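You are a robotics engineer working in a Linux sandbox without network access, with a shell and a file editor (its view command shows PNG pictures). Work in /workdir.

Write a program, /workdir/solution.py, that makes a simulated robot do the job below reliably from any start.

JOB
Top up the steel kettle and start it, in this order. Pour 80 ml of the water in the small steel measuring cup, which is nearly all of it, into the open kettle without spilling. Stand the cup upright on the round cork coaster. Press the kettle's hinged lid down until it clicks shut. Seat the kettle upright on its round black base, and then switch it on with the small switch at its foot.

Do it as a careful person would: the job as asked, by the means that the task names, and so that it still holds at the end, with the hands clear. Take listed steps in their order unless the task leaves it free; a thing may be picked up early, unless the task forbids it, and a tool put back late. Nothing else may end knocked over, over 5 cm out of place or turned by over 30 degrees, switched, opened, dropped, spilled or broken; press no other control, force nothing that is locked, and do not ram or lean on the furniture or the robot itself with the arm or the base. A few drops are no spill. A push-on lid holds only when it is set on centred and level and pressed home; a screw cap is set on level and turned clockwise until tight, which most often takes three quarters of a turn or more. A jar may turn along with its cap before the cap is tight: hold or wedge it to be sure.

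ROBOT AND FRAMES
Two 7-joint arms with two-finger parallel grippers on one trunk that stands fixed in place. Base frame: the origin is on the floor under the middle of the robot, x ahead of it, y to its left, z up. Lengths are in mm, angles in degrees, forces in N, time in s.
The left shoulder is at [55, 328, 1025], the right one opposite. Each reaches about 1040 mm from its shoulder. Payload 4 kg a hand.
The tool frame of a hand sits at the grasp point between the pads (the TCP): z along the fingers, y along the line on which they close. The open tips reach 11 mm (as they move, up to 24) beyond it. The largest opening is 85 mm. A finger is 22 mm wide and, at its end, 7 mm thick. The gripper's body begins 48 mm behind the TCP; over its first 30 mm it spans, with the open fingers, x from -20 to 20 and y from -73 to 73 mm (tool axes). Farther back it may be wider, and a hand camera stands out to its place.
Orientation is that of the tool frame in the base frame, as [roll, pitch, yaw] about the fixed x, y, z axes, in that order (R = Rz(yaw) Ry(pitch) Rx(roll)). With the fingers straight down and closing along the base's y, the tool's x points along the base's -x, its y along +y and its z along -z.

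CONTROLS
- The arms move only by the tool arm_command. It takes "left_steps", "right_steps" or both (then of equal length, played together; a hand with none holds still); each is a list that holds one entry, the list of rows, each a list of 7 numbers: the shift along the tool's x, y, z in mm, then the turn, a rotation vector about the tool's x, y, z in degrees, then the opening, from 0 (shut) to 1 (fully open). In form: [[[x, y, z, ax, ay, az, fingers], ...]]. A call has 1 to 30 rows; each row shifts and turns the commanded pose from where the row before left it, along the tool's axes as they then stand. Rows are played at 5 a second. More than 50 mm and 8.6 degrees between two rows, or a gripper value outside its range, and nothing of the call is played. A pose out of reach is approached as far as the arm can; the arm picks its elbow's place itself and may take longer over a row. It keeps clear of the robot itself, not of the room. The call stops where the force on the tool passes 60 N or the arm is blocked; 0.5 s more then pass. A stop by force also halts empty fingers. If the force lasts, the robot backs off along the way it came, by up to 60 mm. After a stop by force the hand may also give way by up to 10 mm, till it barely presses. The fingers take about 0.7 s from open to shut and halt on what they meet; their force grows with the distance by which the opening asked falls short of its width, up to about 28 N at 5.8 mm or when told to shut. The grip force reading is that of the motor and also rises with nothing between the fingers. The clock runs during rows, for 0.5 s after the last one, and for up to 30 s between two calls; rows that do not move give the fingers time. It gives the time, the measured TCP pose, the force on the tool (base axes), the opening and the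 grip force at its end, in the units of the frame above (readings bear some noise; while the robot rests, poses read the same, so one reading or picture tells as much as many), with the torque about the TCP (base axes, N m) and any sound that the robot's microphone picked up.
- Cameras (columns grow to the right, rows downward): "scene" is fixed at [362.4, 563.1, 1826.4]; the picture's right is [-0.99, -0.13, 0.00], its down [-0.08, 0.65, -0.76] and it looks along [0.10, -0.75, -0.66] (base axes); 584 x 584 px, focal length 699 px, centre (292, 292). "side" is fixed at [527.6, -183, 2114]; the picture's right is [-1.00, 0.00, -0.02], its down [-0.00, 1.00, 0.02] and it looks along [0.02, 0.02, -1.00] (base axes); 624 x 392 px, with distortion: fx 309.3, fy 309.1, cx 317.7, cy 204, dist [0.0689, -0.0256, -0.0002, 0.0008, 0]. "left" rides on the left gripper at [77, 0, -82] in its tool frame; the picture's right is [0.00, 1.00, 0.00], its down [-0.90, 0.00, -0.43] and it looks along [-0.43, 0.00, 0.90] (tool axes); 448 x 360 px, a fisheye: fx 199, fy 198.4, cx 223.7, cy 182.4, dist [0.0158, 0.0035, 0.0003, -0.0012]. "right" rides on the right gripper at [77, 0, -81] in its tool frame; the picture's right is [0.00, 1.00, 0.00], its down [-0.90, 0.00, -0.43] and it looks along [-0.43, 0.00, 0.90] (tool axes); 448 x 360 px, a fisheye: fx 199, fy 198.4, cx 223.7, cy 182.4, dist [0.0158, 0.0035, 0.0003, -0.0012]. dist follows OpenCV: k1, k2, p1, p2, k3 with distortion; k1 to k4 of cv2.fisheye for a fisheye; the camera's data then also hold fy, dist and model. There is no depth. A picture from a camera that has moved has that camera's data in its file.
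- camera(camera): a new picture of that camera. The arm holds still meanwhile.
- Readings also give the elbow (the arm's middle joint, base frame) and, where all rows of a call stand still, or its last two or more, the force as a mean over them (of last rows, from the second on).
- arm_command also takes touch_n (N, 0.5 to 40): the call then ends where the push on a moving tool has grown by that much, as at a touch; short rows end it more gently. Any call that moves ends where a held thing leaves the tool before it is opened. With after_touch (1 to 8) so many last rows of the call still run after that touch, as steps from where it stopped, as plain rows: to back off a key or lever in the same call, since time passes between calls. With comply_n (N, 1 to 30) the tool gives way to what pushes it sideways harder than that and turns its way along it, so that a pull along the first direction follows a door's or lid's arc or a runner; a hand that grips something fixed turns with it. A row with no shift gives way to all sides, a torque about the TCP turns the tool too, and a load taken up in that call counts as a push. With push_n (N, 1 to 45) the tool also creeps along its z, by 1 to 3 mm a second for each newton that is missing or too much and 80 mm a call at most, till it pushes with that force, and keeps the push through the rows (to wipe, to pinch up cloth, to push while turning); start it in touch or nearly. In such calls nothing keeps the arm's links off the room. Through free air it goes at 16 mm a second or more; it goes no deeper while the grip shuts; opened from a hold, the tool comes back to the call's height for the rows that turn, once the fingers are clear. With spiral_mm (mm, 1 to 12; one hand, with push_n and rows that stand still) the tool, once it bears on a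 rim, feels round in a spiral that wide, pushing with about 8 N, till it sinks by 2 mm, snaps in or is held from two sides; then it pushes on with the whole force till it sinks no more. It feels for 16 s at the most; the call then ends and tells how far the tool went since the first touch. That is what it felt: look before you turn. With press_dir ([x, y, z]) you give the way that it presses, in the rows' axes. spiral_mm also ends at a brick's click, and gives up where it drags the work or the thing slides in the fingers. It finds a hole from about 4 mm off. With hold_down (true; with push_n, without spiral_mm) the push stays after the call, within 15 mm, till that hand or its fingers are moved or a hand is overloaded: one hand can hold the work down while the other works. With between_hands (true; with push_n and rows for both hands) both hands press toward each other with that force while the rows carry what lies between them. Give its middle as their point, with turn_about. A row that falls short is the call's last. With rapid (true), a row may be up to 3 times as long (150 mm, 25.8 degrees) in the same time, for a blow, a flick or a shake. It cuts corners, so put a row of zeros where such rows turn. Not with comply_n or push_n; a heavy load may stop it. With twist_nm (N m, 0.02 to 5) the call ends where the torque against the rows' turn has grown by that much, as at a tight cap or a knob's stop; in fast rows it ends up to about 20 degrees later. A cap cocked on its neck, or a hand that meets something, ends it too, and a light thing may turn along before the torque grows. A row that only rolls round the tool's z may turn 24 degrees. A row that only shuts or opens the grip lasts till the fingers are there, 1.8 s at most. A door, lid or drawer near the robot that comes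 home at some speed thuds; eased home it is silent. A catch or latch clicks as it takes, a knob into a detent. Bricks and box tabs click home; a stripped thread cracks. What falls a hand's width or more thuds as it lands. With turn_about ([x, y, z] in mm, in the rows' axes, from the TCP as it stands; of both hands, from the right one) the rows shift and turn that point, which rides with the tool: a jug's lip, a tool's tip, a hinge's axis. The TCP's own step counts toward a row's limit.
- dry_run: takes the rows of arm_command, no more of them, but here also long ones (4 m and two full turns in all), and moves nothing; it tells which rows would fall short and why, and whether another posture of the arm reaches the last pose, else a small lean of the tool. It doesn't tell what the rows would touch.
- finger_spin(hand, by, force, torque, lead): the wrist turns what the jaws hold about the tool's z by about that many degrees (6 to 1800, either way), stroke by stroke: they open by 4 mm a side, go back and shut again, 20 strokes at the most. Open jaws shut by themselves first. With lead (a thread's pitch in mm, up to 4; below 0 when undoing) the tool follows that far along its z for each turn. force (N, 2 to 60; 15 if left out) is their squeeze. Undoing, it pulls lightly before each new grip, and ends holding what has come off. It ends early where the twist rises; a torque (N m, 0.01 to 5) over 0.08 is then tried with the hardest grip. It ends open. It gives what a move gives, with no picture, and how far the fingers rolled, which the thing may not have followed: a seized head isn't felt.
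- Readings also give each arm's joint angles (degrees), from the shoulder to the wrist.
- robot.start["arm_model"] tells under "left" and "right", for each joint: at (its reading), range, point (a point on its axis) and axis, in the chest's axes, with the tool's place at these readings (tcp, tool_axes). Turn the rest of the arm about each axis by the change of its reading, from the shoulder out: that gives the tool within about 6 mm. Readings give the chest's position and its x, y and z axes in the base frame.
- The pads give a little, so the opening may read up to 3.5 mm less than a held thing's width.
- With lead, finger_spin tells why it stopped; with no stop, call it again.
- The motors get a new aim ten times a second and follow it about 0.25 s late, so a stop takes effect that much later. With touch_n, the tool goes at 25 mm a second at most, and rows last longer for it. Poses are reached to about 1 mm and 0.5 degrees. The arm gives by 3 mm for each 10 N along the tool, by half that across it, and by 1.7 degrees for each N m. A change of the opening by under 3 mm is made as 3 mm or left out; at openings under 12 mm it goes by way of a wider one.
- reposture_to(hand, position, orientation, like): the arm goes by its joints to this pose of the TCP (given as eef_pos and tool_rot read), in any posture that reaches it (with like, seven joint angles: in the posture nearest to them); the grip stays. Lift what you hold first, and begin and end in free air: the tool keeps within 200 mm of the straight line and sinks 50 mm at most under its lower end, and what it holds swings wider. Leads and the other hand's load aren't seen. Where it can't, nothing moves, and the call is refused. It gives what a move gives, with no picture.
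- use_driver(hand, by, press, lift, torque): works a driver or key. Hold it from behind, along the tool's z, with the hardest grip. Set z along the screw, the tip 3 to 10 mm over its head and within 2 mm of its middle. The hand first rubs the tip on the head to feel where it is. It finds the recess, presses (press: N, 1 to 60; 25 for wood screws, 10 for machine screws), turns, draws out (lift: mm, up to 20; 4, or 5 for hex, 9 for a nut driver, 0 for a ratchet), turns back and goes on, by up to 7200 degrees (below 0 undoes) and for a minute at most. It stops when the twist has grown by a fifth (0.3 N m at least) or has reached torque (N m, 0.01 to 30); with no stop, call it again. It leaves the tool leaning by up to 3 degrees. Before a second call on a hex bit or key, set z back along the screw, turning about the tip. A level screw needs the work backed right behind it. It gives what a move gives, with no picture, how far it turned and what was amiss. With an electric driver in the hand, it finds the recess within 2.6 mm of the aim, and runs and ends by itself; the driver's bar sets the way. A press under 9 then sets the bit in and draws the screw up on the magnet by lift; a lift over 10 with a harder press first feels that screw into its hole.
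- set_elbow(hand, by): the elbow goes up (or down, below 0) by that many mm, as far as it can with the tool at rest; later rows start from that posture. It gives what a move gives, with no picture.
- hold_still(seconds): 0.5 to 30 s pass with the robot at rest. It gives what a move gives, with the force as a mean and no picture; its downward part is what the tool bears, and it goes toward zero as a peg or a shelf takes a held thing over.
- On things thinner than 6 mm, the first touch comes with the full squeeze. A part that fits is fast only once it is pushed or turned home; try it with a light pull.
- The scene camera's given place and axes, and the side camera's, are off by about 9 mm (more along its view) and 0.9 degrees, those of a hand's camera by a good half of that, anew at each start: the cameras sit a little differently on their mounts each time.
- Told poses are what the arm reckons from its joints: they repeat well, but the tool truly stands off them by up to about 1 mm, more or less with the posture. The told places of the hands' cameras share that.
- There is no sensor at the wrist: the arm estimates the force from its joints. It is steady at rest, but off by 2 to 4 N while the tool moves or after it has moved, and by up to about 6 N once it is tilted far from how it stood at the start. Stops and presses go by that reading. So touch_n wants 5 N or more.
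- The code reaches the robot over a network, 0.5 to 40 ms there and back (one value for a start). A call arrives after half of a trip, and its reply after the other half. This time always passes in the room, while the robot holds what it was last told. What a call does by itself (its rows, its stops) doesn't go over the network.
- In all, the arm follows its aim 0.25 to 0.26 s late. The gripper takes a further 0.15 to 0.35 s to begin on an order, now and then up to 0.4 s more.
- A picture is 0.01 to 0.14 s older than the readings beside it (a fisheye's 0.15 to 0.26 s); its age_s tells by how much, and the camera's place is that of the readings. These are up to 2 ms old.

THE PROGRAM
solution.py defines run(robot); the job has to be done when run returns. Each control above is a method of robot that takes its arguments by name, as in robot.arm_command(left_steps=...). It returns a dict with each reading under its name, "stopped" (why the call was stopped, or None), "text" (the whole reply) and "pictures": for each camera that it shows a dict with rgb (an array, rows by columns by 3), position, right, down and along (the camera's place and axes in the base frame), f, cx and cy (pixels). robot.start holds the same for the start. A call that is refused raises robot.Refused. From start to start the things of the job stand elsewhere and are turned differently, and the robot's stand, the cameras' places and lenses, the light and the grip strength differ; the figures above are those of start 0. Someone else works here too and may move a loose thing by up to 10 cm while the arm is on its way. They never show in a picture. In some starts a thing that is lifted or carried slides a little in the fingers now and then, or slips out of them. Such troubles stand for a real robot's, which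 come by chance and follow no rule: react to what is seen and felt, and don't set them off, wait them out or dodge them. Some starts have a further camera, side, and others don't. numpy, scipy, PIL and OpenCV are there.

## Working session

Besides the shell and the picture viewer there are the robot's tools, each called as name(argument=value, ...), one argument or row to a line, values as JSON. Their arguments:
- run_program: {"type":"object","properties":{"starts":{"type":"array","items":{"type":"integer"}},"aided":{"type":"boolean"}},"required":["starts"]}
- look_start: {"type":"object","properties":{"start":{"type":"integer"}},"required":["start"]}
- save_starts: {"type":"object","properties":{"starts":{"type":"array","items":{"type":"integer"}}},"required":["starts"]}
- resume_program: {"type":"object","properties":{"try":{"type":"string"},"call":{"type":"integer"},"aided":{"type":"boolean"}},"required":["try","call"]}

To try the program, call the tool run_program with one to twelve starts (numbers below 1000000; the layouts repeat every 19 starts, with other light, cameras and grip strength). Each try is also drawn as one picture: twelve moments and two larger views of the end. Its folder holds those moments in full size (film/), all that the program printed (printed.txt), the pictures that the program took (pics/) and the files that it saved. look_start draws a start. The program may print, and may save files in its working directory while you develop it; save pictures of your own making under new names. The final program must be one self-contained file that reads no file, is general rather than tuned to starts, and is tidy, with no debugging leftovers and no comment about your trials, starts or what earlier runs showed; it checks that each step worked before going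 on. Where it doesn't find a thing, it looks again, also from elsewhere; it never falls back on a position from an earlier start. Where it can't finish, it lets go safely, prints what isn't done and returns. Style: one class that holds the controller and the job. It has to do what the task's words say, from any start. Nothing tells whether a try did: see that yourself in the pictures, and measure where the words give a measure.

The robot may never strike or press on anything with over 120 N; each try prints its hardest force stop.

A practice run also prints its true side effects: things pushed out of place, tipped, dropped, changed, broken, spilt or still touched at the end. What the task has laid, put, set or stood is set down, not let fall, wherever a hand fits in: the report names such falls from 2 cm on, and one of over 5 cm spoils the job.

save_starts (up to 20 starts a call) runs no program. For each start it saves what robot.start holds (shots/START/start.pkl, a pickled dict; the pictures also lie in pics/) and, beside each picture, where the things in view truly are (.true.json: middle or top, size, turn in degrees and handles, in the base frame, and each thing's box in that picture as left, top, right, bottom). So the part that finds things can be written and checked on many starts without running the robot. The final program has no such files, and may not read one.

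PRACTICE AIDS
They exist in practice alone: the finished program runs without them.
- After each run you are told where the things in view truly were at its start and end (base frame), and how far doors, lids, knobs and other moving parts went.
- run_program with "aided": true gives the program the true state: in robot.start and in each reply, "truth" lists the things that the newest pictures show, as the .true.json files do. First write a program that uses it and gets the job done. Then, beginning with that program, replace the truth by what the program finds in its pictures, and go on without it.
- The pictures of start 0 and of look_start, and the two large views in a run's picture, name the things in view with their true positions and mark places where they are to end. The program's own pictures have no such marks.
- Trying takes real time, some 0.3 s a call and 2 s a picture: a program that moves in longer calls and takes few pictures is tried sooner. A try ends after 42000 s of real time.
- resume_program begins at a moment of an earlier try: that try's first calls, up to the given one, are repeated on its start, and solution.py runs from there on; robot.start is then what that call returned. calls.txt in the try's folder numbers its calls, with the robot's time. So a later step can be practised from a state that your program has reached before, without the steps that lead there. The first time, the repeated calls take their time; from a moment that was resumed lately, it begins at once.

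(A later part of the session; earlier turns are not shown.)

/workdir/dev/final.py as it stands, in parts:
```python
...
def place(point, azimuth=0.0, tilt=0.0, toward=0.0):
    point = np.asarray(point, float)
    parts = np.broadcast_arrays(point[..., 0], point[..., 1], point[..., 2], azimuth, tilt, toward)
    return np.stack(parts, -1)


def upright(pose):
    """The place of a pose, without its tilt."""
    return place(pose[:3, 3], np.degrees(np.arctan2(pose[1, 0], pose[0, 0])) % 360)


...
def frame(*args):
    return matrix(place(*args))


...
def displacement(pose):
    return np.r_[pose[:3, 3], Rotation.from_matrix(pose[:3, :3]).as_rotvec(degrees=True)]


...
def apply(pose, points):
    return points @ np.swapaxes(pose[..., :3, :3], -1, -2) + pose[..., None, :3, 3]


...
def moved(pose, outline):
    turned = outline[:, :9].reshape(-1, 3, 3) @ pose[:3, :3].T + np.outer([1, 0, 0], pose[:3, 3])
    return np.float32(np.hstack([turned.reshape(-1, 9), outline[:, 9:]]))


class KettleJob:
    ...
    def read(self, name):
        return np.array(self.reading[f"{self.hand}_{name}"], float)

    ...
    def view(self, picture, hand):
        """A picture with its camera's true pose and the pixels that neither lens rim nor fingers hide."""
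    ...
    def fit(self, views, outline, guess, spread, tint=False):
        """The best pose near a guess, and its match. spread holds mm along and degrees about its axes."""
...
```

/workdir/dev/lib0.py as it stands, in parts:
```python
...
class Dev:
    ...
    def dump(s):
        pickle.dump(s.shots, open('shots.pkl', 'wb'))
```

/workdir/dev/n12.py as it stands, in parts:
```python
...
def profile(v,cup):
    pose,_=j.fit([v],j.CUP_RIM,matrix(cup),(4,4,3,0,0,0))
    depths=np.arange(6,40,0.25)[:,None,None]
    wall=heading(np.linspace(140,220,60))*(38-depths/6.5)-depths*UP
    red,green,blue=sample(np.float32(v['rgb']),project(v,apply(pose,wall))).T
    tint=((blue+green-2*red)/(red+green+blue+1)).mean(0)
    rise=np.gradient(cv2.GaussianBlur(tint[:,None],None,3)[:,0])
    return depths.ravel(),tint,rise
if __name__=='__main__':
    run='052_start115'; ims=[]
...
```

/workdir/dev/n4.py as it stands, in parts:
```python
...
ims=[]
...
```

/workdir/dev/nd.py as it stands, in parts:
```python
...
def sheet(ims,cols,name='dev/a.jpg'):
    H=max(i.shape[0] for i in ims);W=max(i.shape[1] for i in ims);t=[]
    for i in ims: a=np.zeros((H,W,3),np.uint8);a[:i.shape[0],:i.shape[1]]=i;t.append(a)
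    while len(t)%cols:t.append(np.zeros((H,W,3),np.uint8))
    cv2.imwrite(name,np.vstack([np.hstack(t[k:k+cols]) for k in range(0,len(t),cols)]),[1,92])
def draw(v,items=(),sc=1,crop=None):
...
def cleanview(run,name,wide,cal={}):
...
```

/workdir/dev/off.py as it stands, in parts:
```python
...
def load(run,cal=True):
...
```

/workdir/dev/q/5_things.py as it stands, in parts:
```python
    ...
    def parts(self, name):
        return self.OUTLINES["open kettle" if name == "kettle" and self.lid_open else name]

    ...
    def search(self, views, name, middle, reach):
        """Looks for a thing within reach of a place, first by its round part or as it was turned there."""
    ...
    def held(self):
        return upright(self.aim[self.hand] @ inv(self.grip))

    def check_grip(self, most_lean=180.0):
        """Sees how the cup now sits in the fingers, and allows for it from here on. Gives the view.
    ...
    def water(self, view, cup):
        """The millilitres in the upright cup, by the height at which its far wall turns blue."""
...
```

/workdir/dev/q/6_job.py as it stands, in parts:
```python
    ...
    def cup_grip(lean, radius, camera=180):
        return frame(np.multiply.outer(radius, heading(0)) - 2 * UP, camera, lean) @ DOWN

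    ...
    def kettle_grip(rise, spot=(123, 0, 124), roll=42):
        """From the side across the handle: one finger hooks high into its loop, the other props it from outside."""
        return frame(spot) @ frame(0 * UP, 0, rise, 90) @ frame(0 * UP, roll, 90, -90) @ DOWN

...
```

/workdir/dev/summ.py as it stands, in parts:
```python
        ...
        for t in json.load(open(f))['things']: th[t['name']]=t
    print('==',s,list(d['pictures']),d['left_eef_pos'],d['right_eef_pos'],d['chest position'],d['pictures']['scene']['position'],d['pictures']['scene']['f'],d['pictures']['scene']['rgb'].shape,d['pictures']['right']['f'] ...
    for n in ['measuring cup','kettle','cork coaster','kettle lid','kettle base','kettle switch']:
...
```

View /workdir/dev/a.jpg

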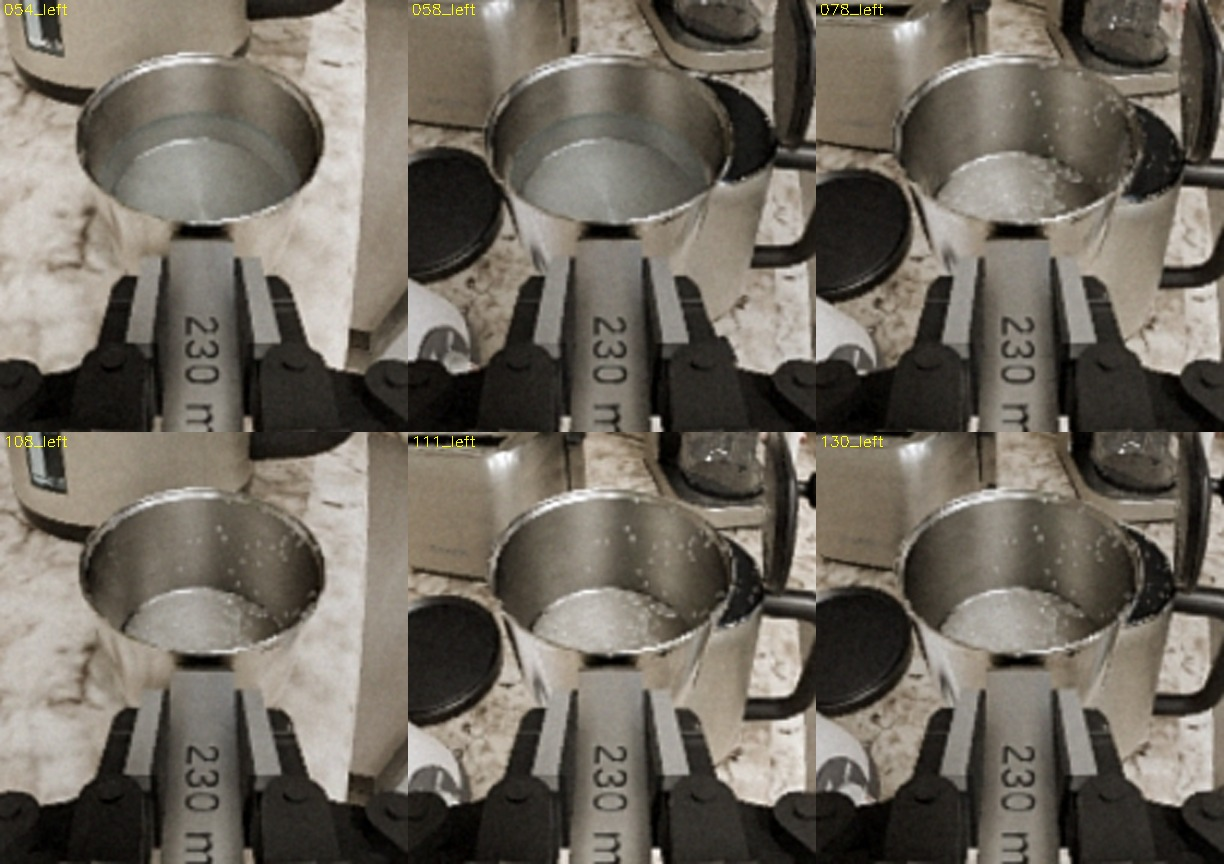

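```bash
cd /workdir; cat > dev/n13.py <<'E'
exec(open('/workdir/dev/n12.py').read().split("if __name__")[0])
import re
def seq(run):
    N=[os.path.basename(f)[:-4] for f in sorted(glob.glob(f'runs/{run}/pics/*.png'))][4:]
    s=''.join('L' if 'left' in n else 'R' for n in N); i=s.index('LLRLLRLRL')
    return N[i-2],N[i-1],N[i],N[i+3],N[i+8]
def setpose(v):
    tool=v['told']@inv(j.mount['left']); j.hand='left'; j.aim['left']=tool
    j.reading={**j.reading,'left_eef_pos':tool[:3,3],'left_tool_rot':Rotation.from_matrix(tool[:3,:3]).as_euler('xyz',degrees=True)}; return tool
j.holding=lambda:True
out={}
for run in sorted(os.path.basename(d) for d in glob.glob('runs/047*')+glob.glob('runs/05[12]*')):
    st,li,be,t20,af=seq(run); v=cleanview(run,st,45); tool=setpose(v); lean=np.degrees(np.arccos(-tool[2,2])); j.grip=j.cup_grip(lean,72); j.misses=0
    line=f'{run[4:]:9} lean {lean:.0f} standing {j.water(v,j.held()):.0f}'; out[run]=[(v,j.held())]
    for n in (li,be,t20,af):
        v=cleanview(run,n,16); setpose(v); j.look=lambda:v; g=j.grip
        try: j.check_grip()
        except RuntimeError: line+=' LOST'
        C=j.aim['left']@inv(j.grip); tilt=np.degrees(np.arcsin(C[2,0]))
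        if n!=t20:
            d,t,r=profile(v,j.held()); line+=f' | {j.water(v,j.held()):5.0f} r{r.max()*1000:.1f} droop {tilt:4.1f}'; out[run].append((v,j.held()))
    print(line,flush=True)
for vs in out.values():
    for v,_ in vs: v['edges']={}
pickle.dump(out,open('dev/water.pkl','wb'))
E
python dev/n13.py
```

```text
start112  lean 61 standing 89 |    90 r4.8 droop -0.1 |    87 r4.2 droop  1.3 |     0 r0.4 droop -0.1
start113  lean 60 standing 89 |    89 r3.7 droop  0.1 |    91 r3.9 droop -0.0 |     0 r0.2 droop -1.0
start95   lean 58 standing 90 |    89 r4.0 droop -0.1 |   103 r3.6 droop  0.3 |     0 r0.5 droop  1.3
start96   lean 61 standing 91 |    90 r3.8 droop  0.2 |    87 r4.0 droop  0.0 |     0 r0.6 droop  0.0
start97   lean 57 standing 91 |    90 r3.9 droop -0.1 |    87 r4.0 droop -0.0 |     0 r0.6 droop  0.5
start98   lean 48 standing 89 |    90 r5.0 droop  0.2 |    91 r4.5 droop -0.3 |     0 r0.4 droop -0.1
start100  lean 57 standing 89 |    91 r4.6 droop  0.2 |    89 r4.9 droop -0.7 |     0 r0.2 droop -0.6
start101  lean 61 standing 89 |    89 r5.5 droop  0.2 |    88 r4.9 droop  0.0 |     0 r0.8 droop  0.4
start102  lean 53 standing 90 |    90 r3.7 droop  0.2 LOST |     0 r1.4 droop -0.3 |     0 r0.6 droop  1.5
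start103  lean 63 standing 88 |    87 r3.2 droop  2.3 |   101 r3.9 droop  0.1 |     0 r0.7 droop -0.0
start116  lean 57 standing 89 |    89 r4.1 droop  0.1 |    87 r4.2 droop -0.2 |     0 r0.5 droop  0.6
start99   lean 55 standing 93 |    93 r4.3 droop  0.2 |    90 r4.8 droop -0.0 |     0 r0.4 droop -0.3
start104  lean 58 standing 89 |    89 r5.7 droop  0.2 |   101 r5.3 droop  0.2 |     0 r0.3 droop  0.3
start105  lean 59 standing 89 |    89 r4.9 droop  0.2 |    99 r3.2 droop 15.1 |     0 r0.6 droop  2.4
start114  lean 60 standing 90 |    89 r4.3 droop  0.2 |    89 r3.8 droop  0.2 |     0 r0.4 droop  0.1
start115  lean 62 standing 88 |    88 r4.6 droop  0.2 |   102 r4.3 droop  2.4 |    39 r2.9 droop -1.0
start117  lean 50 standing 91 |    89 r5.4 droop  0.2 |    88 r5.0 droop  2.3 |     0 r0.3 droop -0.0
start126  lean 55 standing 90 |    90 r2.9 droop  0.2 |    88 r3.8 droop  0.1 |     0 r0.1 droop  0.1
```

```bash
cd /workdir; cat > dev/n14.py <<'E'
exec(open('/workdir/dev/nd.py').read())
j.lid_open=False; ims=[]
for run,names in (('052_start105',('175_right','210_right')),('052_start117',('176_right','210_right'))):
    for n in names:
        v=cleanview(run,n,85); k=place((741,-366,930),218); j.where['kettle']=k; p,s=j.search([v],'kettle',k,(130,130)); print(run,n,(upright(p)-k*[1,1,1,0,0,0])[:4].round(1),round(float(s),2)); ims.append(draw(v,[(np.vstack(j.parts('kettle')),p)]))
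for run,n in (('051_start102','074_left'),('051_start102','078_left'),('051_start102','084_left'),('052_start105','057_left'),('051_start102','103_left')):
    ims.append(draw(cleanview(run,n,16)))
sheet(ims,3)
E
python dev/n14.py
```

```text
052_start105 175_right [  1.2 -13.8   0.  217.5] 0.39
052_start105 210_right [ -7.4  -3.8   0.  220.5] 0.51
052_start117 176_right [  9.3 -11.3   0.  211.5] 0.32
052_start117 210_right [ -5.8   2.2   0.  218.6] 0.48
```

View /workdir/dev/a.jpg

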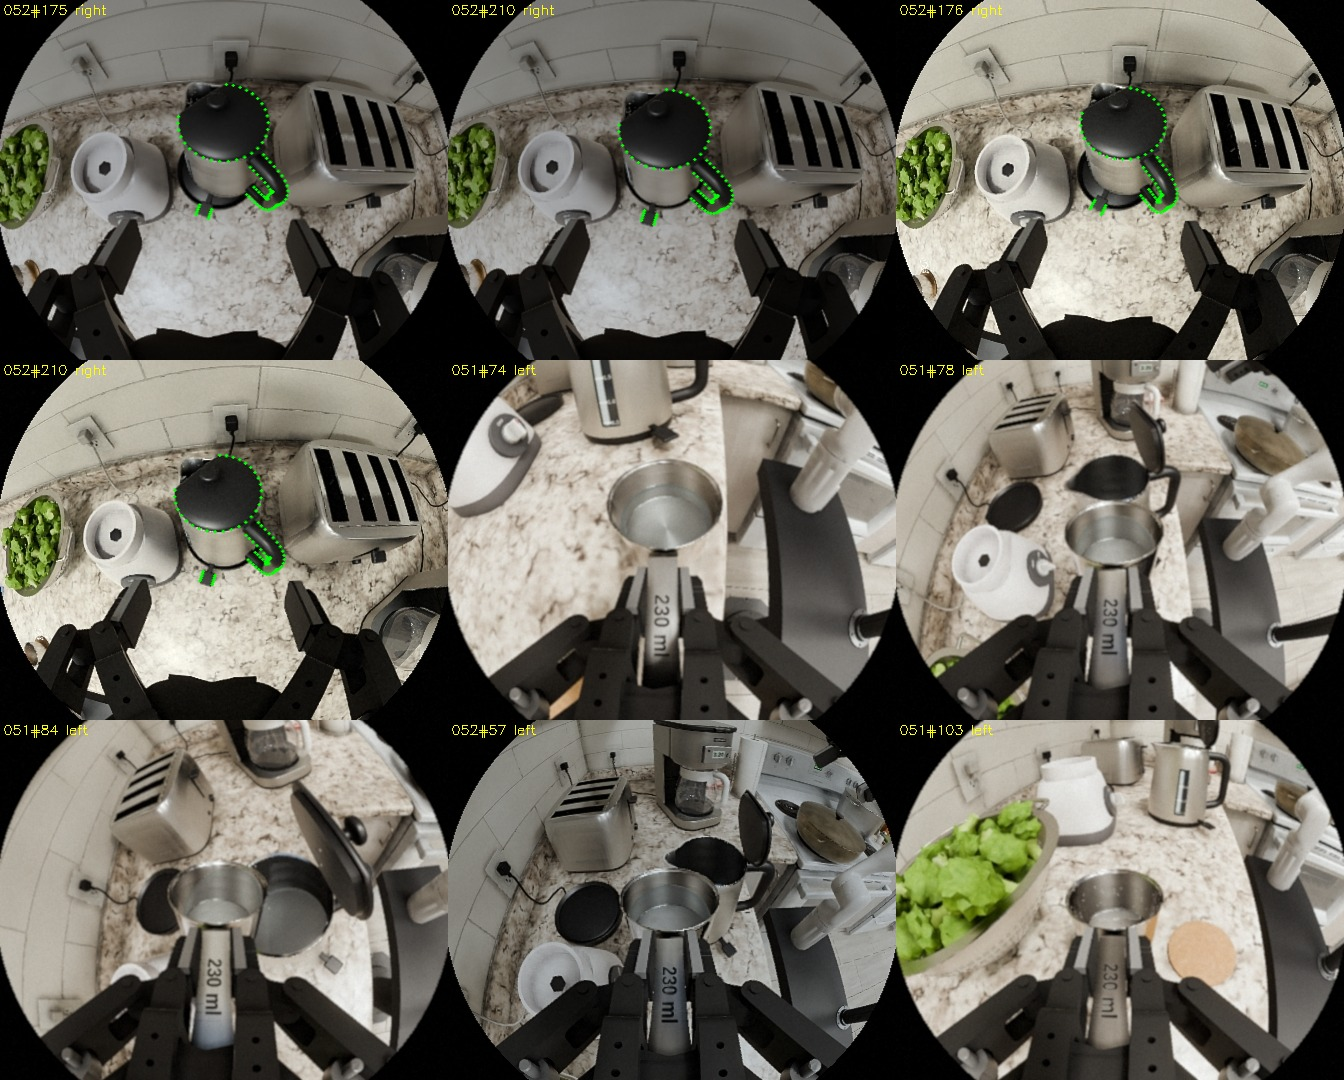

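```bash
cd /workdir; ls runs/048_start97/pics runs/049_start97/pics 2>/dev/null | tr '\n' ' '; cat > dev/n15.py <<'E'
exec(open('/workdir/dev/nd.py').read())
import json
j.lid_open=False; j.hand='right'
cleanview('047_start97','151_right',70)
f=sorted(glob.glob('runs/048_start97/pics/*_right.png'))[-1][:-4]
c=json.load(open(f+'.json')); c['rgb']=cv2.imread(f+'.png')[...,::-1].copy(); j.reading={**j.reading,'right_grip_width':61.6}
v=j.view(c,'right'); v.update(run='048',n=0,tag='')
tool=v['told']@inv(j.mount['right']); g=j.kettle_grip(0); pivot=g[:3,3]; ex=tool@inv(g)
print('tool',tool[:3,3].round(1),'expected',upright(ex).round(1))
pts=np.array([[31.5,0,98],[2.5,4,199],[31.5+ 26,-98,22]])
o=moved(frame(-pivot),np.vstack(j.parts('kettle'))); ims=[draw(v,[(np.vstack(j.parts('kettle')),ex)],2)]
for spread in ((3,5,4,0,0,6),(3,5,4,3,3,6),(3,5,4,3,3,6)):
    p,s=j.fit([v],o,ex@frame(pivot),spread); K=p@frame(-pivot)
    print('%.2f'%s,displacement(inv(ex@frame(pivot))@p).round(1),upright(K)[:4].round(1),'middle',apply(K,pts[:1]).round(1),'lid',apply(K,np.array([[0,0,199.]])).round(1))
ims.append(draw(v,[(np.vstack(j.parts('kettle')),K)],2)); m=cv2.resize(v['free'],None,fx=2,fy=2); ims[0][m==0]//=3
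sheet(ims,2)
E
python dev/n15.py
```

```text
runs/048_start97/pics: 160_scene.json 160_scene.png 161_side.json 161_side.png 162_right.json 162_right.png 163_left.json 163_left.png tool [ 606.6 -473.5 1070.7] expected [ 625.3 -349.5  949.1  251.1    0.     0. ]
0.26 [  1.3   0.7   0.4  -0.   -0.  -10.4] [ 645.6 -359.9  945.3  240.8] middle [[ 647.  -393.5 1042.6]] lid [[ 679.7 -372.3 1141. ]]
0.48 [ -1.6   6.5  -0.6   8.1   3.9 -12.3] [ 675.5 -361.5  950.7  238.5] middle [[ 660.6 -394.5 1047.1]] lid [[ 678.6 -374.1 1149.3]]
0.48 [-1.2  5.5 -0.7  7.7  3.7 -9.4] [ 668.1 -358.   951.2  241.3] middle [[ 655.3 -392.2 1047.4]] lid [[ 672.7 -371.3 1149.7]]
```

View /workdir/dev/a.jpg

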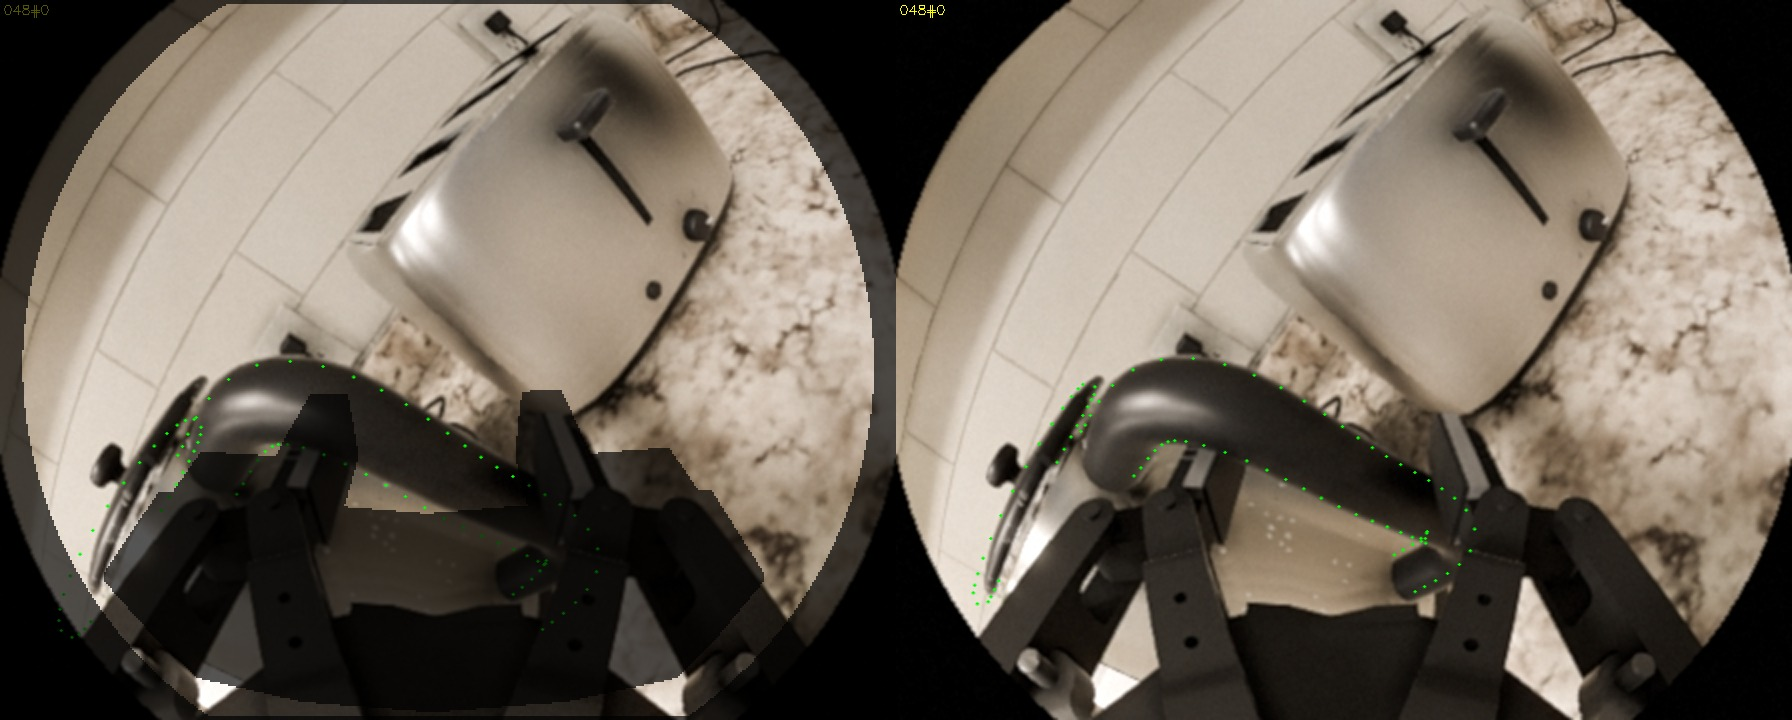

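```bash
cd /workdir && cmp solution.py dev/final.py && echo same && wc -l solution.py && python -c "import ast;ast.parse(open('solution.py').read());print('ok')" && grep -n "open(\|pickle\|truth\|imwrite\|np.save" solution.py | head
```

```text
same
1141 solution.py
ok
```

```bash
cd /workdir && sed -n 1,420p solution.py
```

```text
"""Top up the kettle from the measuring cup, shut it, seat it on its base and switch it on.

Lengths are in mm and angles in degrees. A place is six numbers: a point, the azimuth of a thing's
handle, a tilt and the heading of that tilt. A pose is a 4 x 4 transform.
"""
from contextlib import suppress
from itertools import combinations

import cv2
import numpy as np
from numpy.linalg import inv, norm
from scipy.interpolate import CubicSpline
from scipy.optimize import least_squares
from scipy.spatial.transform import Rotation

UP = np.array([0.0, 0.0, 1.0])
DOWN = np.diag([1.0, -1.0, -1.0, 1.0])  # turns an upright frame into a hand that points down


def heading(degrees):
    angle = np.radians(degrees)
    return np.stack([np.cos(angle), np.sin(angle), np.zeros_like(angle)], -1)


def wrap(degrees):
    return (degrees + 180.0) % 360.0 - 180.0


def place(point, azimuth=0.0, tilt=0.0, toward=0.0):
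    point = np.asarray(point, float)
    parts = np.broadcast_arrays(point[..., 0], point[..., 1], point[..., 2], azimuth, tilt, toward)
    return np.stack(parts, -1)


def upright(pose):
    """The place of a pose, without its tilt."""
    return place(pose[:3, 3], np.degrees(np.arctan2(pose[1, 0], pose[0, 0])) % 360)


def matrix(places):
    """The poses of any array of places."""
    flat = places.reshape(-1, 6)
    angles = np.column_stack([flat[:, 5], flat[:, 4], flat[:, 3] - flat[:, 5]])
    result = np.tile(np.eye(4), (len(flat), 1, 1))
    result[:, :3, :3] = Rotation.from_euler("ZYZ", angles, degrees=True).as_matrix()
    result[:, :3, 3] = flat[:, :3]
    return result.reshape(places.shape[:-1] + (4, 4))


def frame(*args):
    return matrix(place(*args))


def displaced(changes):
    """The poses that are shifted by three numbers and turned by a rotation vector of three more."""
    result = frame(changes[..., :3])
    result[..., :3, :3] = Rotation.from_rotvec(changes[..., 3:], degrees=True).as_matrix()
    return result


def displacement(pose):
    return np.r_[pose[:3, 3], Rotation.from_matrix(pose[:3, :3]).as_rotvec(degrees=True)]


def beyond(change, noise):
    """A measured change, with as much of it left out as may be mere noise."""
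    return change ** 3 / (change ** 2 + np.square(noise))


def apply(pose, points):
    return points @ np.swapaxes(pose[..., :3, :3], -1, -2) + pose[..., None, :3, 3]


def project(view, points):
    """The pixels at which a fisheye view shows points."""
    pose = view["pose"].astype(np.float32)
    x, y, z = np.moveaxis((np.float32(points) - pose[:3, 3]) @ pose[:3, :3], -1, 0)
    off = np.hypot(x, y) + 1e-6
    angle = np.minimum(np.arctan2(off, z), 1.6)
    scale = angle / off * np.polyval(np.float32([*view["dist"][::-1], 1]), angle * angle)
    return np.stack([view["cx"] + view["f"] * scale * x, view["cy"] + view["fy"] * scale * y], -1)


def sample(image, pixels):
    """An image's values at any array of pixels; zero outside it."""
    flat = np.float32(pixels).reshape(-1, 2)
    rows = np.pad(flat, ((0, -len(flat) % 1024), (0, 0))).reshape(-1, 1024, 2)
    values = cv2.remap(image, rows, None, cv2.INTER_LINEAR).reshape(-1, *image.shape[2:])
    return values[:len(flat)].reshape(pixels.shape[:-1] + image.shape[2:])


def stroke(points, outward, thick=0.0, side=0, dark=True):
    """Samples of an outline, a row each: point, tangent, outward way, half thickness, side, darkness.

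    With side 1 a sample shows only from outside, with -1 only from inside. A dark outline is
    darker within than without; any other may be either."""
    columns = [points, np.gradient(points, axis=0), outward, np.reshape(thick, (-1, 1)), [side], [dark]]
    return np.float32(np.hstack([np.broadcast_to(c, (len(points), np.shape(c)[-1])) for c in columns]))


def ring(radius, height, arc=(0, 360), **look):
    outward = heading(np.arange(arc[0] + 5, arc[1], 10))
    return stroke(radius * outward + height * UP, outward, **look)


def rod(corners):
    """Both flanks of a dark rod that runs through corners given as x, z and half its thickness."""
    reach = np.r_[0, np.cumsum(norm(np.diff(corners, axis=0), axis=1))]
    x, z, thick = CubicSpline(reach, corners)(np.arange(0, reach[-1], 7)).T
    points = np.column_stack([x, 0 * x, z])
    return np.vstack([stroke(points[::way], 0 * UP, thick[::way]) for way in (1, -1)])


def strip(start, end, half, height, **look):
    """Both edges of a level strip along x."""
    along = np.outer(np.arange(start, end, 5), heading(0)) + height * UP
    return np.vstack([stroke(along + half * heading(a), heading(a), **look) for a in (90, -90)])


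def moved(pose, outline):
    turned = outline[:, :9].reshape(-1, 3, 3) @ pose[:3, :3].T + np.outer([1, 0, 0], pose[:3, 3])
    return np.float32(np.hstack([turned.reshape(-1, 9), outline[:, 9:]]))


class KettleJob:
    """The left hand pours and puts the cup away; the right one shuts, seats and starts the kettle."""

    COUNTER = 914.0
    EDGE = 404.0  # from the counter's front edge to the blender, by which the other fixtures are reckoned
    ATTEMPTS = 8
    REST = np.array([0.0, -33.0, 0.0, 97.0, 0.0, 72.0, 0.0])
    SURVEY = np.array([REST, [8, -10, 0, 74, 0, 82, -60], [33, -12, 0, 76, 0, 85, 50]])
    TIP = frame(24 * UP) @ DOWN  # the tool's pose when its shut fingertips are at a place

    # Balls (x, y, z, radius) that cover the hand behind its fingers, in the tool frame.
    HAND = np.array([[0, 40, -62, 24], [0, -40, -62, 24], [0, 0, -105, 44], [0, 0, -160, 45],
                     [0, 0, -230, 47], [80, 0, -92, 26], [48, 0, -125, 26], [52, 0, -180, 34],
                     [52, 0, -235, 34], [-42, 0, -130, 28]], float)

    # A thing's x runs along its handle. The cup's origin is amid its rim, any other under its foot.
    CUP_POINTS = np.array([27 * heading(a) + z * UP for a in range(0, 360, 45) for z in (-12, -40)]
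                          + [[95, 0, -2], [115, 0, -2]])
    KETTLE_POINTS = np.array([r * heading(a) + z * UP for a in range(0, 360, 30) for r, z in ((66, 12), (52, 184))]
                             + [113 * heading(-60) + 24 * UP, [127, 0, 70], [122, 0, 155]])
    CUP_RIM = ring(39.7, 0, dark=False)
    LID = ring(56, 197, (-140, 140), thick=3.3)
    RAISED_LID = moved(frame((60, 0, 197), 0, 84.5) @ frame((-60, 0, -197)), LID)
    MOUTH = np.vstack([ring(55.3, 195, (30, 150)), ring(55.3, 195, (210, 330))])
    FITTINGS = np.vstack([rod([(68, 177.5, 12), (92, 177.7, 11.5), (111.5, 172, 11.3), (122, 152, 11.2),
                               (124, 114, 10.7), (126.4, 78, 10.3), (121, 55.5, 10), (106, 45.5, 10),
                               (82, 39, 10.5)]), moved(frame(0 * UP, -60), strip(100, 125, 13, 22))])
    # For each thing: the round part of its outline, and the other parts.
    OUTLINES = {"cup": [CUP_RIM, strip(48, 120, 8.7, -2, dark=False)],
                "open kettle": [MOUTH, RAISED_LID, FITTINGS],
                "kettle": [LID, FITTINGS],
                "base": [np.vstack([ring(90, 20, side=-1), ring(89, 0, side=1)])],
                "coaster": [ring(48, 2)],
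                "blender": [ring(57, 165, dark=False)]}
    LEAST_MATCH = {"cup": 0.2, "kettle": 0.21, "base": 0.22, "coaster": 0.22, "blender": 0.16}

    def __init__(self, robot):
        self.robot = robot
        self.reading = robot.start
        self.random = np.random.default_rng(0)
        self.opening = {"left": 85.0, "right": 85.0}
        self.aim, self.mount, self.correction = {}, {}, {}
        for hand in self.opening:
            self.hand = hand
            self.aim[hand] = self.pose()
            self.mount[hand] = inv(self.pose()) @ self.viewpoint(robot.start["pictures"][hand])
            self.correction[hand] = np.eye(4)
        self.where, self.solids = {}, {}
        self.grip = None  # the tool's pose within the thing that it takes
        self.entry = None  # the same, rolled so that a finger is free to pass the loop of the kettle's handle
        self.trail = []  # the tool's poses since it took that thing
        self.lid_open, self.fill = True, None
        self.heard, self.misses = "", 0  # the sounds and the failed looks within the present step
        self.surveys = self.done = 0

    # ---------------------------------------------------------------- controls

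    def call(self, control, **arguments):
        self.reading = {**self.reading, **getattr(self.robot, control)(**arguments)}
        self.heard += self.reading["text"].partition("heard")[2]
        return self.reading

    def read(self, name):
        return np.array(self.reading[f"{self.hand}_{name}"], float)

    def pose(self):
        result = frame(self.read("eef_pos"))
        result[:3, :3] = Rotation.from_euler("xyz", self.read("tool_rot"), degrees=True).as_matrix()
        return result

    def play(self, poses, speed=150.0, turning=35.0, **feel):
        """Moves the tool through poses at mm/s and deg/s; tells whether it went without a stop."""
        goals, rows = np.reshape(poses, (-1, 4, 4)), []
        for now, goal in zip([self.aim[self.hand], *goals], goals):
            shift, turn = np.split(displacement(inv(now) @ goal), 2)
            count = int(5 * max(norm(shift) / speed, norm(turn) / turning)) + 1
            for _ in range(count):
                rows.append([*(shift / count), *(turn / count), self.opening[self.hand] / 85])
                shift = Rotation.from_rotvec(-turn / count, degrees=True).apply(shift)
        stopped = any(self.call("arm_command", **{self.hand + "_steps": [part.tolist()]}, **feel)["stopped"]
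                      for part in np.array_split(np.array(rows), (len(rows) + 29) // 30))
        end = self.aim[self.hand] = self.pose() if stopped else goals[-1]
        passed = np.abs((goals - end)[:, :3] * [100, 100, 100, 1]).sum((1, 2)).argmin()
        if self.trail:
            self.trail += [*goals[:passed], end]
        # A load that only shifts in the fingers may be taken for lost; while it is still felt, the move goes on.
        if stopped and "left the tool" in self.reading["stopped"] and self.holding() and len(goals) > 1:
            return self.play(goals[min(passed + 1, len(goals) - 1):], speed, turning, **feel)
        return not stopped

    def move(self, poses, speed=150.0, turning=35.0, **feel):
        """Moves the tool through poses, to the last of which it has to get."""
        if not self.play(poses, speed, turning, **feel):
            raise RuntimeError(self.reading["stopped"])
        if norm(self.read("eef_pos") - self.aim[self.hand][:3, 3]) > 15:
            self.aim[self.hand] = self.pose()
            raise RuntimeError("the arm fell short of its goal")

    def shift(self, offset, speed=100.0, **feel):
        self.move(frame(offset) @ self.aim[self.hand], speed, **feel)

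    def lower(self, depth, force):
        """Goes slowly down until the tool, or what it holds, bears on something with that force."""
        self.play(frame(-depth * UP) @ self.aim[self.hand], 9, touch_n=force)

    def follow(self, places, speed=120.0, turning=30.0, **feel):
        """Moves the thing that the tool holds, or is about to take, through places."""
        poses = matrix(self.between(places, speed / 5, turning / 5)) @ self.grip
        self.move(poses, min(speed * 2, 240), min(turning * 2, 42), **feel)

    def fingers(self, opening):
        self.opening[self.hand] = opening
        if not any(self.play(self.aim[self.hand]) for _ in range(3)):
            raise RuntimeError("the fingers were stopped")

    def holding(self):
        """Tells whether the fingers squeeze something, or the kettle's weight hangs on them."""
        opening = self.opening[self.hand]
        squeezing = self.read("grip_width") > max(opening + 1.5, 10) and self.read("finger_force") > 6
        return squeezing or (opening > 0 and self.read("wrist_force")[2] < -7)

    def take(self, opening=0):
        self.fingers(opening)
        self.trail = [self.aim[self.hand]]
        if opening == 0 and not self.holding():
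            raise RuntimeError("the fingers missed the handle")

    def release(self):
        """Opens the fingers and takes them off the handle: straight up, or first out of the kettle's loop."""
        self.trail = []
        if self.opening[self.hand] == 0:
            self.fingers(45)
            self.shift(70 * UP, touch_n=10)
        else:
            self.fingers(70)
            kettle = self.held()
            kettle[2] = self.where["kettle"][2]
            entry = matrix(kettle) @ self.entry
            self.move([entry, entry @ frame(-60 * UP)], 30, 15, touch_n=15)
            self.shift(160 * UP, touch_n=15)

    def let_go(self):
        """Carries what the hand holds back along its way, sets it down there and draws the hand back."""
        trail, self.trail = self.trail, []
        if trail and self.holding():
            self.play([self.aim[self.hand], *trail[:0:-1]], 40, 9)
            self.lower(self.read("eef_pos")[2] - trail[0][2, 3] + 2, 10)
        if trail:
            with suppress(RuntimeError):
                return self.release()
        if self.read("eef_pos")[2] < self.COUNTER + 260:
            self.move(self.aim[self.hand] @ frame(-55 * UP), 40)
            self.shift(60 * UP, touch_n=10)

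    def reposture(self, posture):
        goal = self.forward(posture)[0]
        angles = Rotation.from_matrix(goal[:3, :3]).as_euler("xyz", degrees=True)
        self.call("reposture_to", hand=self.hand, position=goal[:3, 3].tolist(),
                  orientation=angles.tolist(), like=posture.tolist())
        self.aim[self.hand] = self.pose()
        if self.reading["stopped"]:
            raise RuntimeError(self.reading["stopped"])

    def swing(self, posture):
        """Goes straight through joint space, in stages short enough to leave the way no choice."""
        start = self.read("joint angles")
        for stage in np.linspace(start, posture, int(np.abs(posture - start).max() / 60) + 2)[1:-1]:
            with suppress(self.robot.Refused):
                self.reposture(stage)
        self.reposture(posture)

    def detour(self, start, end, chance):
        """A posture to pass between two others, and how much more strained that way is than its ends.

        The straight way is liked best, then the way by the rest, then any with the hand over the counter."""
        share, pull = self.random.uniform(size=(2, 500, 7))
        middles = start + share * (end - start)
        pull *= np.linspace(0, 1.5, 500)[:, None]
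        middles += pull * (self.REST + self.random.normal(0, 20, (500, 7)) - middles)
        middles[:, 1] = np.maximum(middles[:, 1], self.REST[1])
        middles[:2] = (start + end) / 2, self.REST
        astray = (np.abs(self.forward(middles)[0][:, :3, 3] - (550, 0, 1180)) > (330, 600, 250)).any(1)
        ways = np.hstack([np.linspace(start, middles, 25, axis=1), np.linspace(middles, end, 25, axis=1)])
        strain = self.strain(ways) - self.strain(np.array([[start, end]]))
        length = np.abs(np.diff(ways, axis=1)).max(2).sum(1)
        dislike = np.r_[0, 0.05, np.full(498, 0.25)] + 0.5 * astray + self.random.uniform(0, chance, 500)
        best = np.argmin(np.where(strain < 0.5, strain + length / 500 + dislike, np.inf))
        return middles[best], strain[best]

    def travel(self, posture):
        """Takes the empty hand to a posture. It tries other ways if one is refused, and draws back if none is clear."""
        for attempt in range(6):
            middle, strain = self.detour(self.read("joint angles"), posture, 0.2 * attempt)
            if strain < 0.5:
                with suppress(self.robot.Refused):
                    self.swing(middle)
                    self.swing(posture)
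                    return
            elif self.read("eef_pos")[2] < self.COUNTER + 400:
                self.play(frame(35 * UP) @ self.pose() @ frame(-35 * UP), touch_n=20)
        raise RuntimeError("no clear way was found for the arm")

    def rest(self):
        if np.abs(self.read("joint angles") - self.REST).max() > 5:
            self.travel(self.REST)

    def use(self, hand):
        """Makes this the working hand, and puts the other one to rest."""
        if hand != self.hand:
            self.rest()
        self.hand = hand
        side = -330 if hand == "left" else 330
        self.block("resting hand", (-240, side - 80, 1240), (350, side + 80, 1600))
        self.block("resting arm", (-240, side - 60, 0), (130, side + 60, 1600))

    # ---------------------------------------------------------------- planning

    def forward(self, postures):
        """The tool's pose and each joint's point and axis, for any array of postures."""
        model, chest = self.robot.start["arm_model"][self.hand], np.array(self.robot.start["chest position"])
        angles = np.radians(postures - model["at"])[..., None, None]
        turn, offset = np.eye(3), np.zeros(postures.shape[:-1] + (3,))
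        points, axes = [], []
        for i, (pivot, axis) in enumerate(zip(model["point"] + chest, np.array(model["axis"]))):
            points.append(turn @ pivot + offset)
            axes.append(turn @ axis + 0 * offset)
            cross, angle = np.cross(np.eye(3), axis / norm(axis)), angles[..., i, :, :]
            turn = turn @ (np.eye(3) + np.sin(angle) * cross + (1 - np.cos(angle)) * (cross @ cross))
            offset = points[-1] - turn @ pivot
        pose = np.tile(np.eye(4), postures.shape[:-1] + (1, 1))
        pose[..., :3, :3] = turn @ np.transpose(model["tool_axes"])
        pose[..., :3, 3] = turn @ (model["tcp"] + chest) + offset
        return pose, np.stack(points, -2), np.stack(axes, -2)

    def track(self, postures, goals, rounds):
        """Draws postures to goal poses with the least joint motion, as the arm itself does."""
        for _ in range(rounds):
            pose, points, axes = self.forward(postures)
            twist = Rotation.from_matrix(goals[:, :3, :3] @ pose[:, :3, :3].swapaxes(1, 2)).as_rotvec()
            error = np.hstack([(goals[:, :3, 3] - pose[:, :3, 3]) / 1000, twist])
            lever = np.concatenate([np.cross(axes, (pose[:, None, :3, 3] - points) / 1000), axes], 2)
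            step = lever @ np.linalg.solve(lever.swapaxes(1, 2) @ lever + 2e-5 * np.eye(6), error[..., None])
            step = np.degrees(step[..., 0])
            postures = postures + step / np.maximum(1, np.abs(step).max(1, keepdims=True) / 35)
        return postures

    def block(self, name, low, high, within=np.eye(4), round_=False):
        """Enters a box, or the upright cylinder inside it, as something to keep clear of."""
        low, high = np.array(low, float), np.array(high, float)
        self.solids[name] = (inv(within @ frame((low + high) / 2)), (high - low) / 2, round_)

    def gaps(self, postures, touched=(), load=None, without=()):
        """The least gap to each solid along each row of postures.

        The fingers and the load (centres of balls in the tool frame) may meet the solids touched."""
        pose, points, _ = self.forward(postures)
        arm = [points[..., a, :] * (1 - s) + points[..., b, :] * s
               for a, b, s in ((1, 3, 0.6), (1, 3, 1.0), (3, 5, 0.35), (3, 5, 0.7), (3, 5, 1.0))]
        spread = self.opening[self.hand] / 2
        balls = np.vstack([self.HAND, [[0, side * (spread + out), z, size] for side in (-1, 1)
                                       for out, z, size in ((0, 12, 12), (8, -12, 14), (12, -36, 17))]])
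        parts = [np.stack(arm, -2), apply(pose, balls[:, :3])]
        radii = np.r_[[50.0] * len(arm), balls[:, 3]]
        if load is not None:
            parts.append(apply(pose, load[:, None]))
            radii = np.r_[radii, [12.0] * load.shape[1]]
        centres = np.concatenate(parts, -2).astype(np.float32)
        result = {}
        for name, (inverse, half, round_) in self.solids.items():
            if name.startswith(without):
                continue
            count = len(arm) + len(self.HAND) if name in touched else len(radii)
            inverse, half = inverse.astype(np.float32), half.astype(np.float32)
            x, y, z = np.abs(inverse[:3, :3] @ centres[..., :count, :].reshape(-1, 3).T + inverse[:3, 3:])
            out = [np.hypot(x, y) - half[0], z - half[2]] if round_ else [x - half[0], y - half[1], z - half[2]]
            gap = np.sqrt(sum(np.maximum(part, 0) ** 2 for part in out)) + np.minimum(np.max(out, 0), 0)
            result[name] = (gap.reshape(len(postures), -1, count) - radii[:count]).min((1, 2))
        return result

    def strain(self, postures, touched=(), load=None, without=()):
        """A cost for each row of postures that grows steeply as it meets a solid or a joint's limit."""
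        low, high = np.transpose(self.robot.start["arm_model"][self.hand]["range"])
        spare = np.minimum(postures - low, high - postures).min(1)
        spare[:, 3] = np.minimum(spare[:, 3], postures[..., 3].min(1) - 12)
        gaps = self.gaps(postures, touched, load, without)
        slack = np.column_stack([spare / 5] + [gap / 12 for gap in gaps.values()])
        return np.where(slack > 0, np.exp(-np.abs(slack)), 1 - 3 * slack).sum(1)

    @staticmethod
    def between(places, stride=45.0, turn=15.0):
        """Fills in a list of places, or of arrays of them, at even strides."""
        places = np.broadcast_arrays(*places)
        result = [places[0]]
        for start, end in zip(places, places[1:]):
            change = np.abs(end - start)
            count = max(norm(change[..., :3], axis=-1).max() / stride, change[..., 3:5].max() / turn)
```

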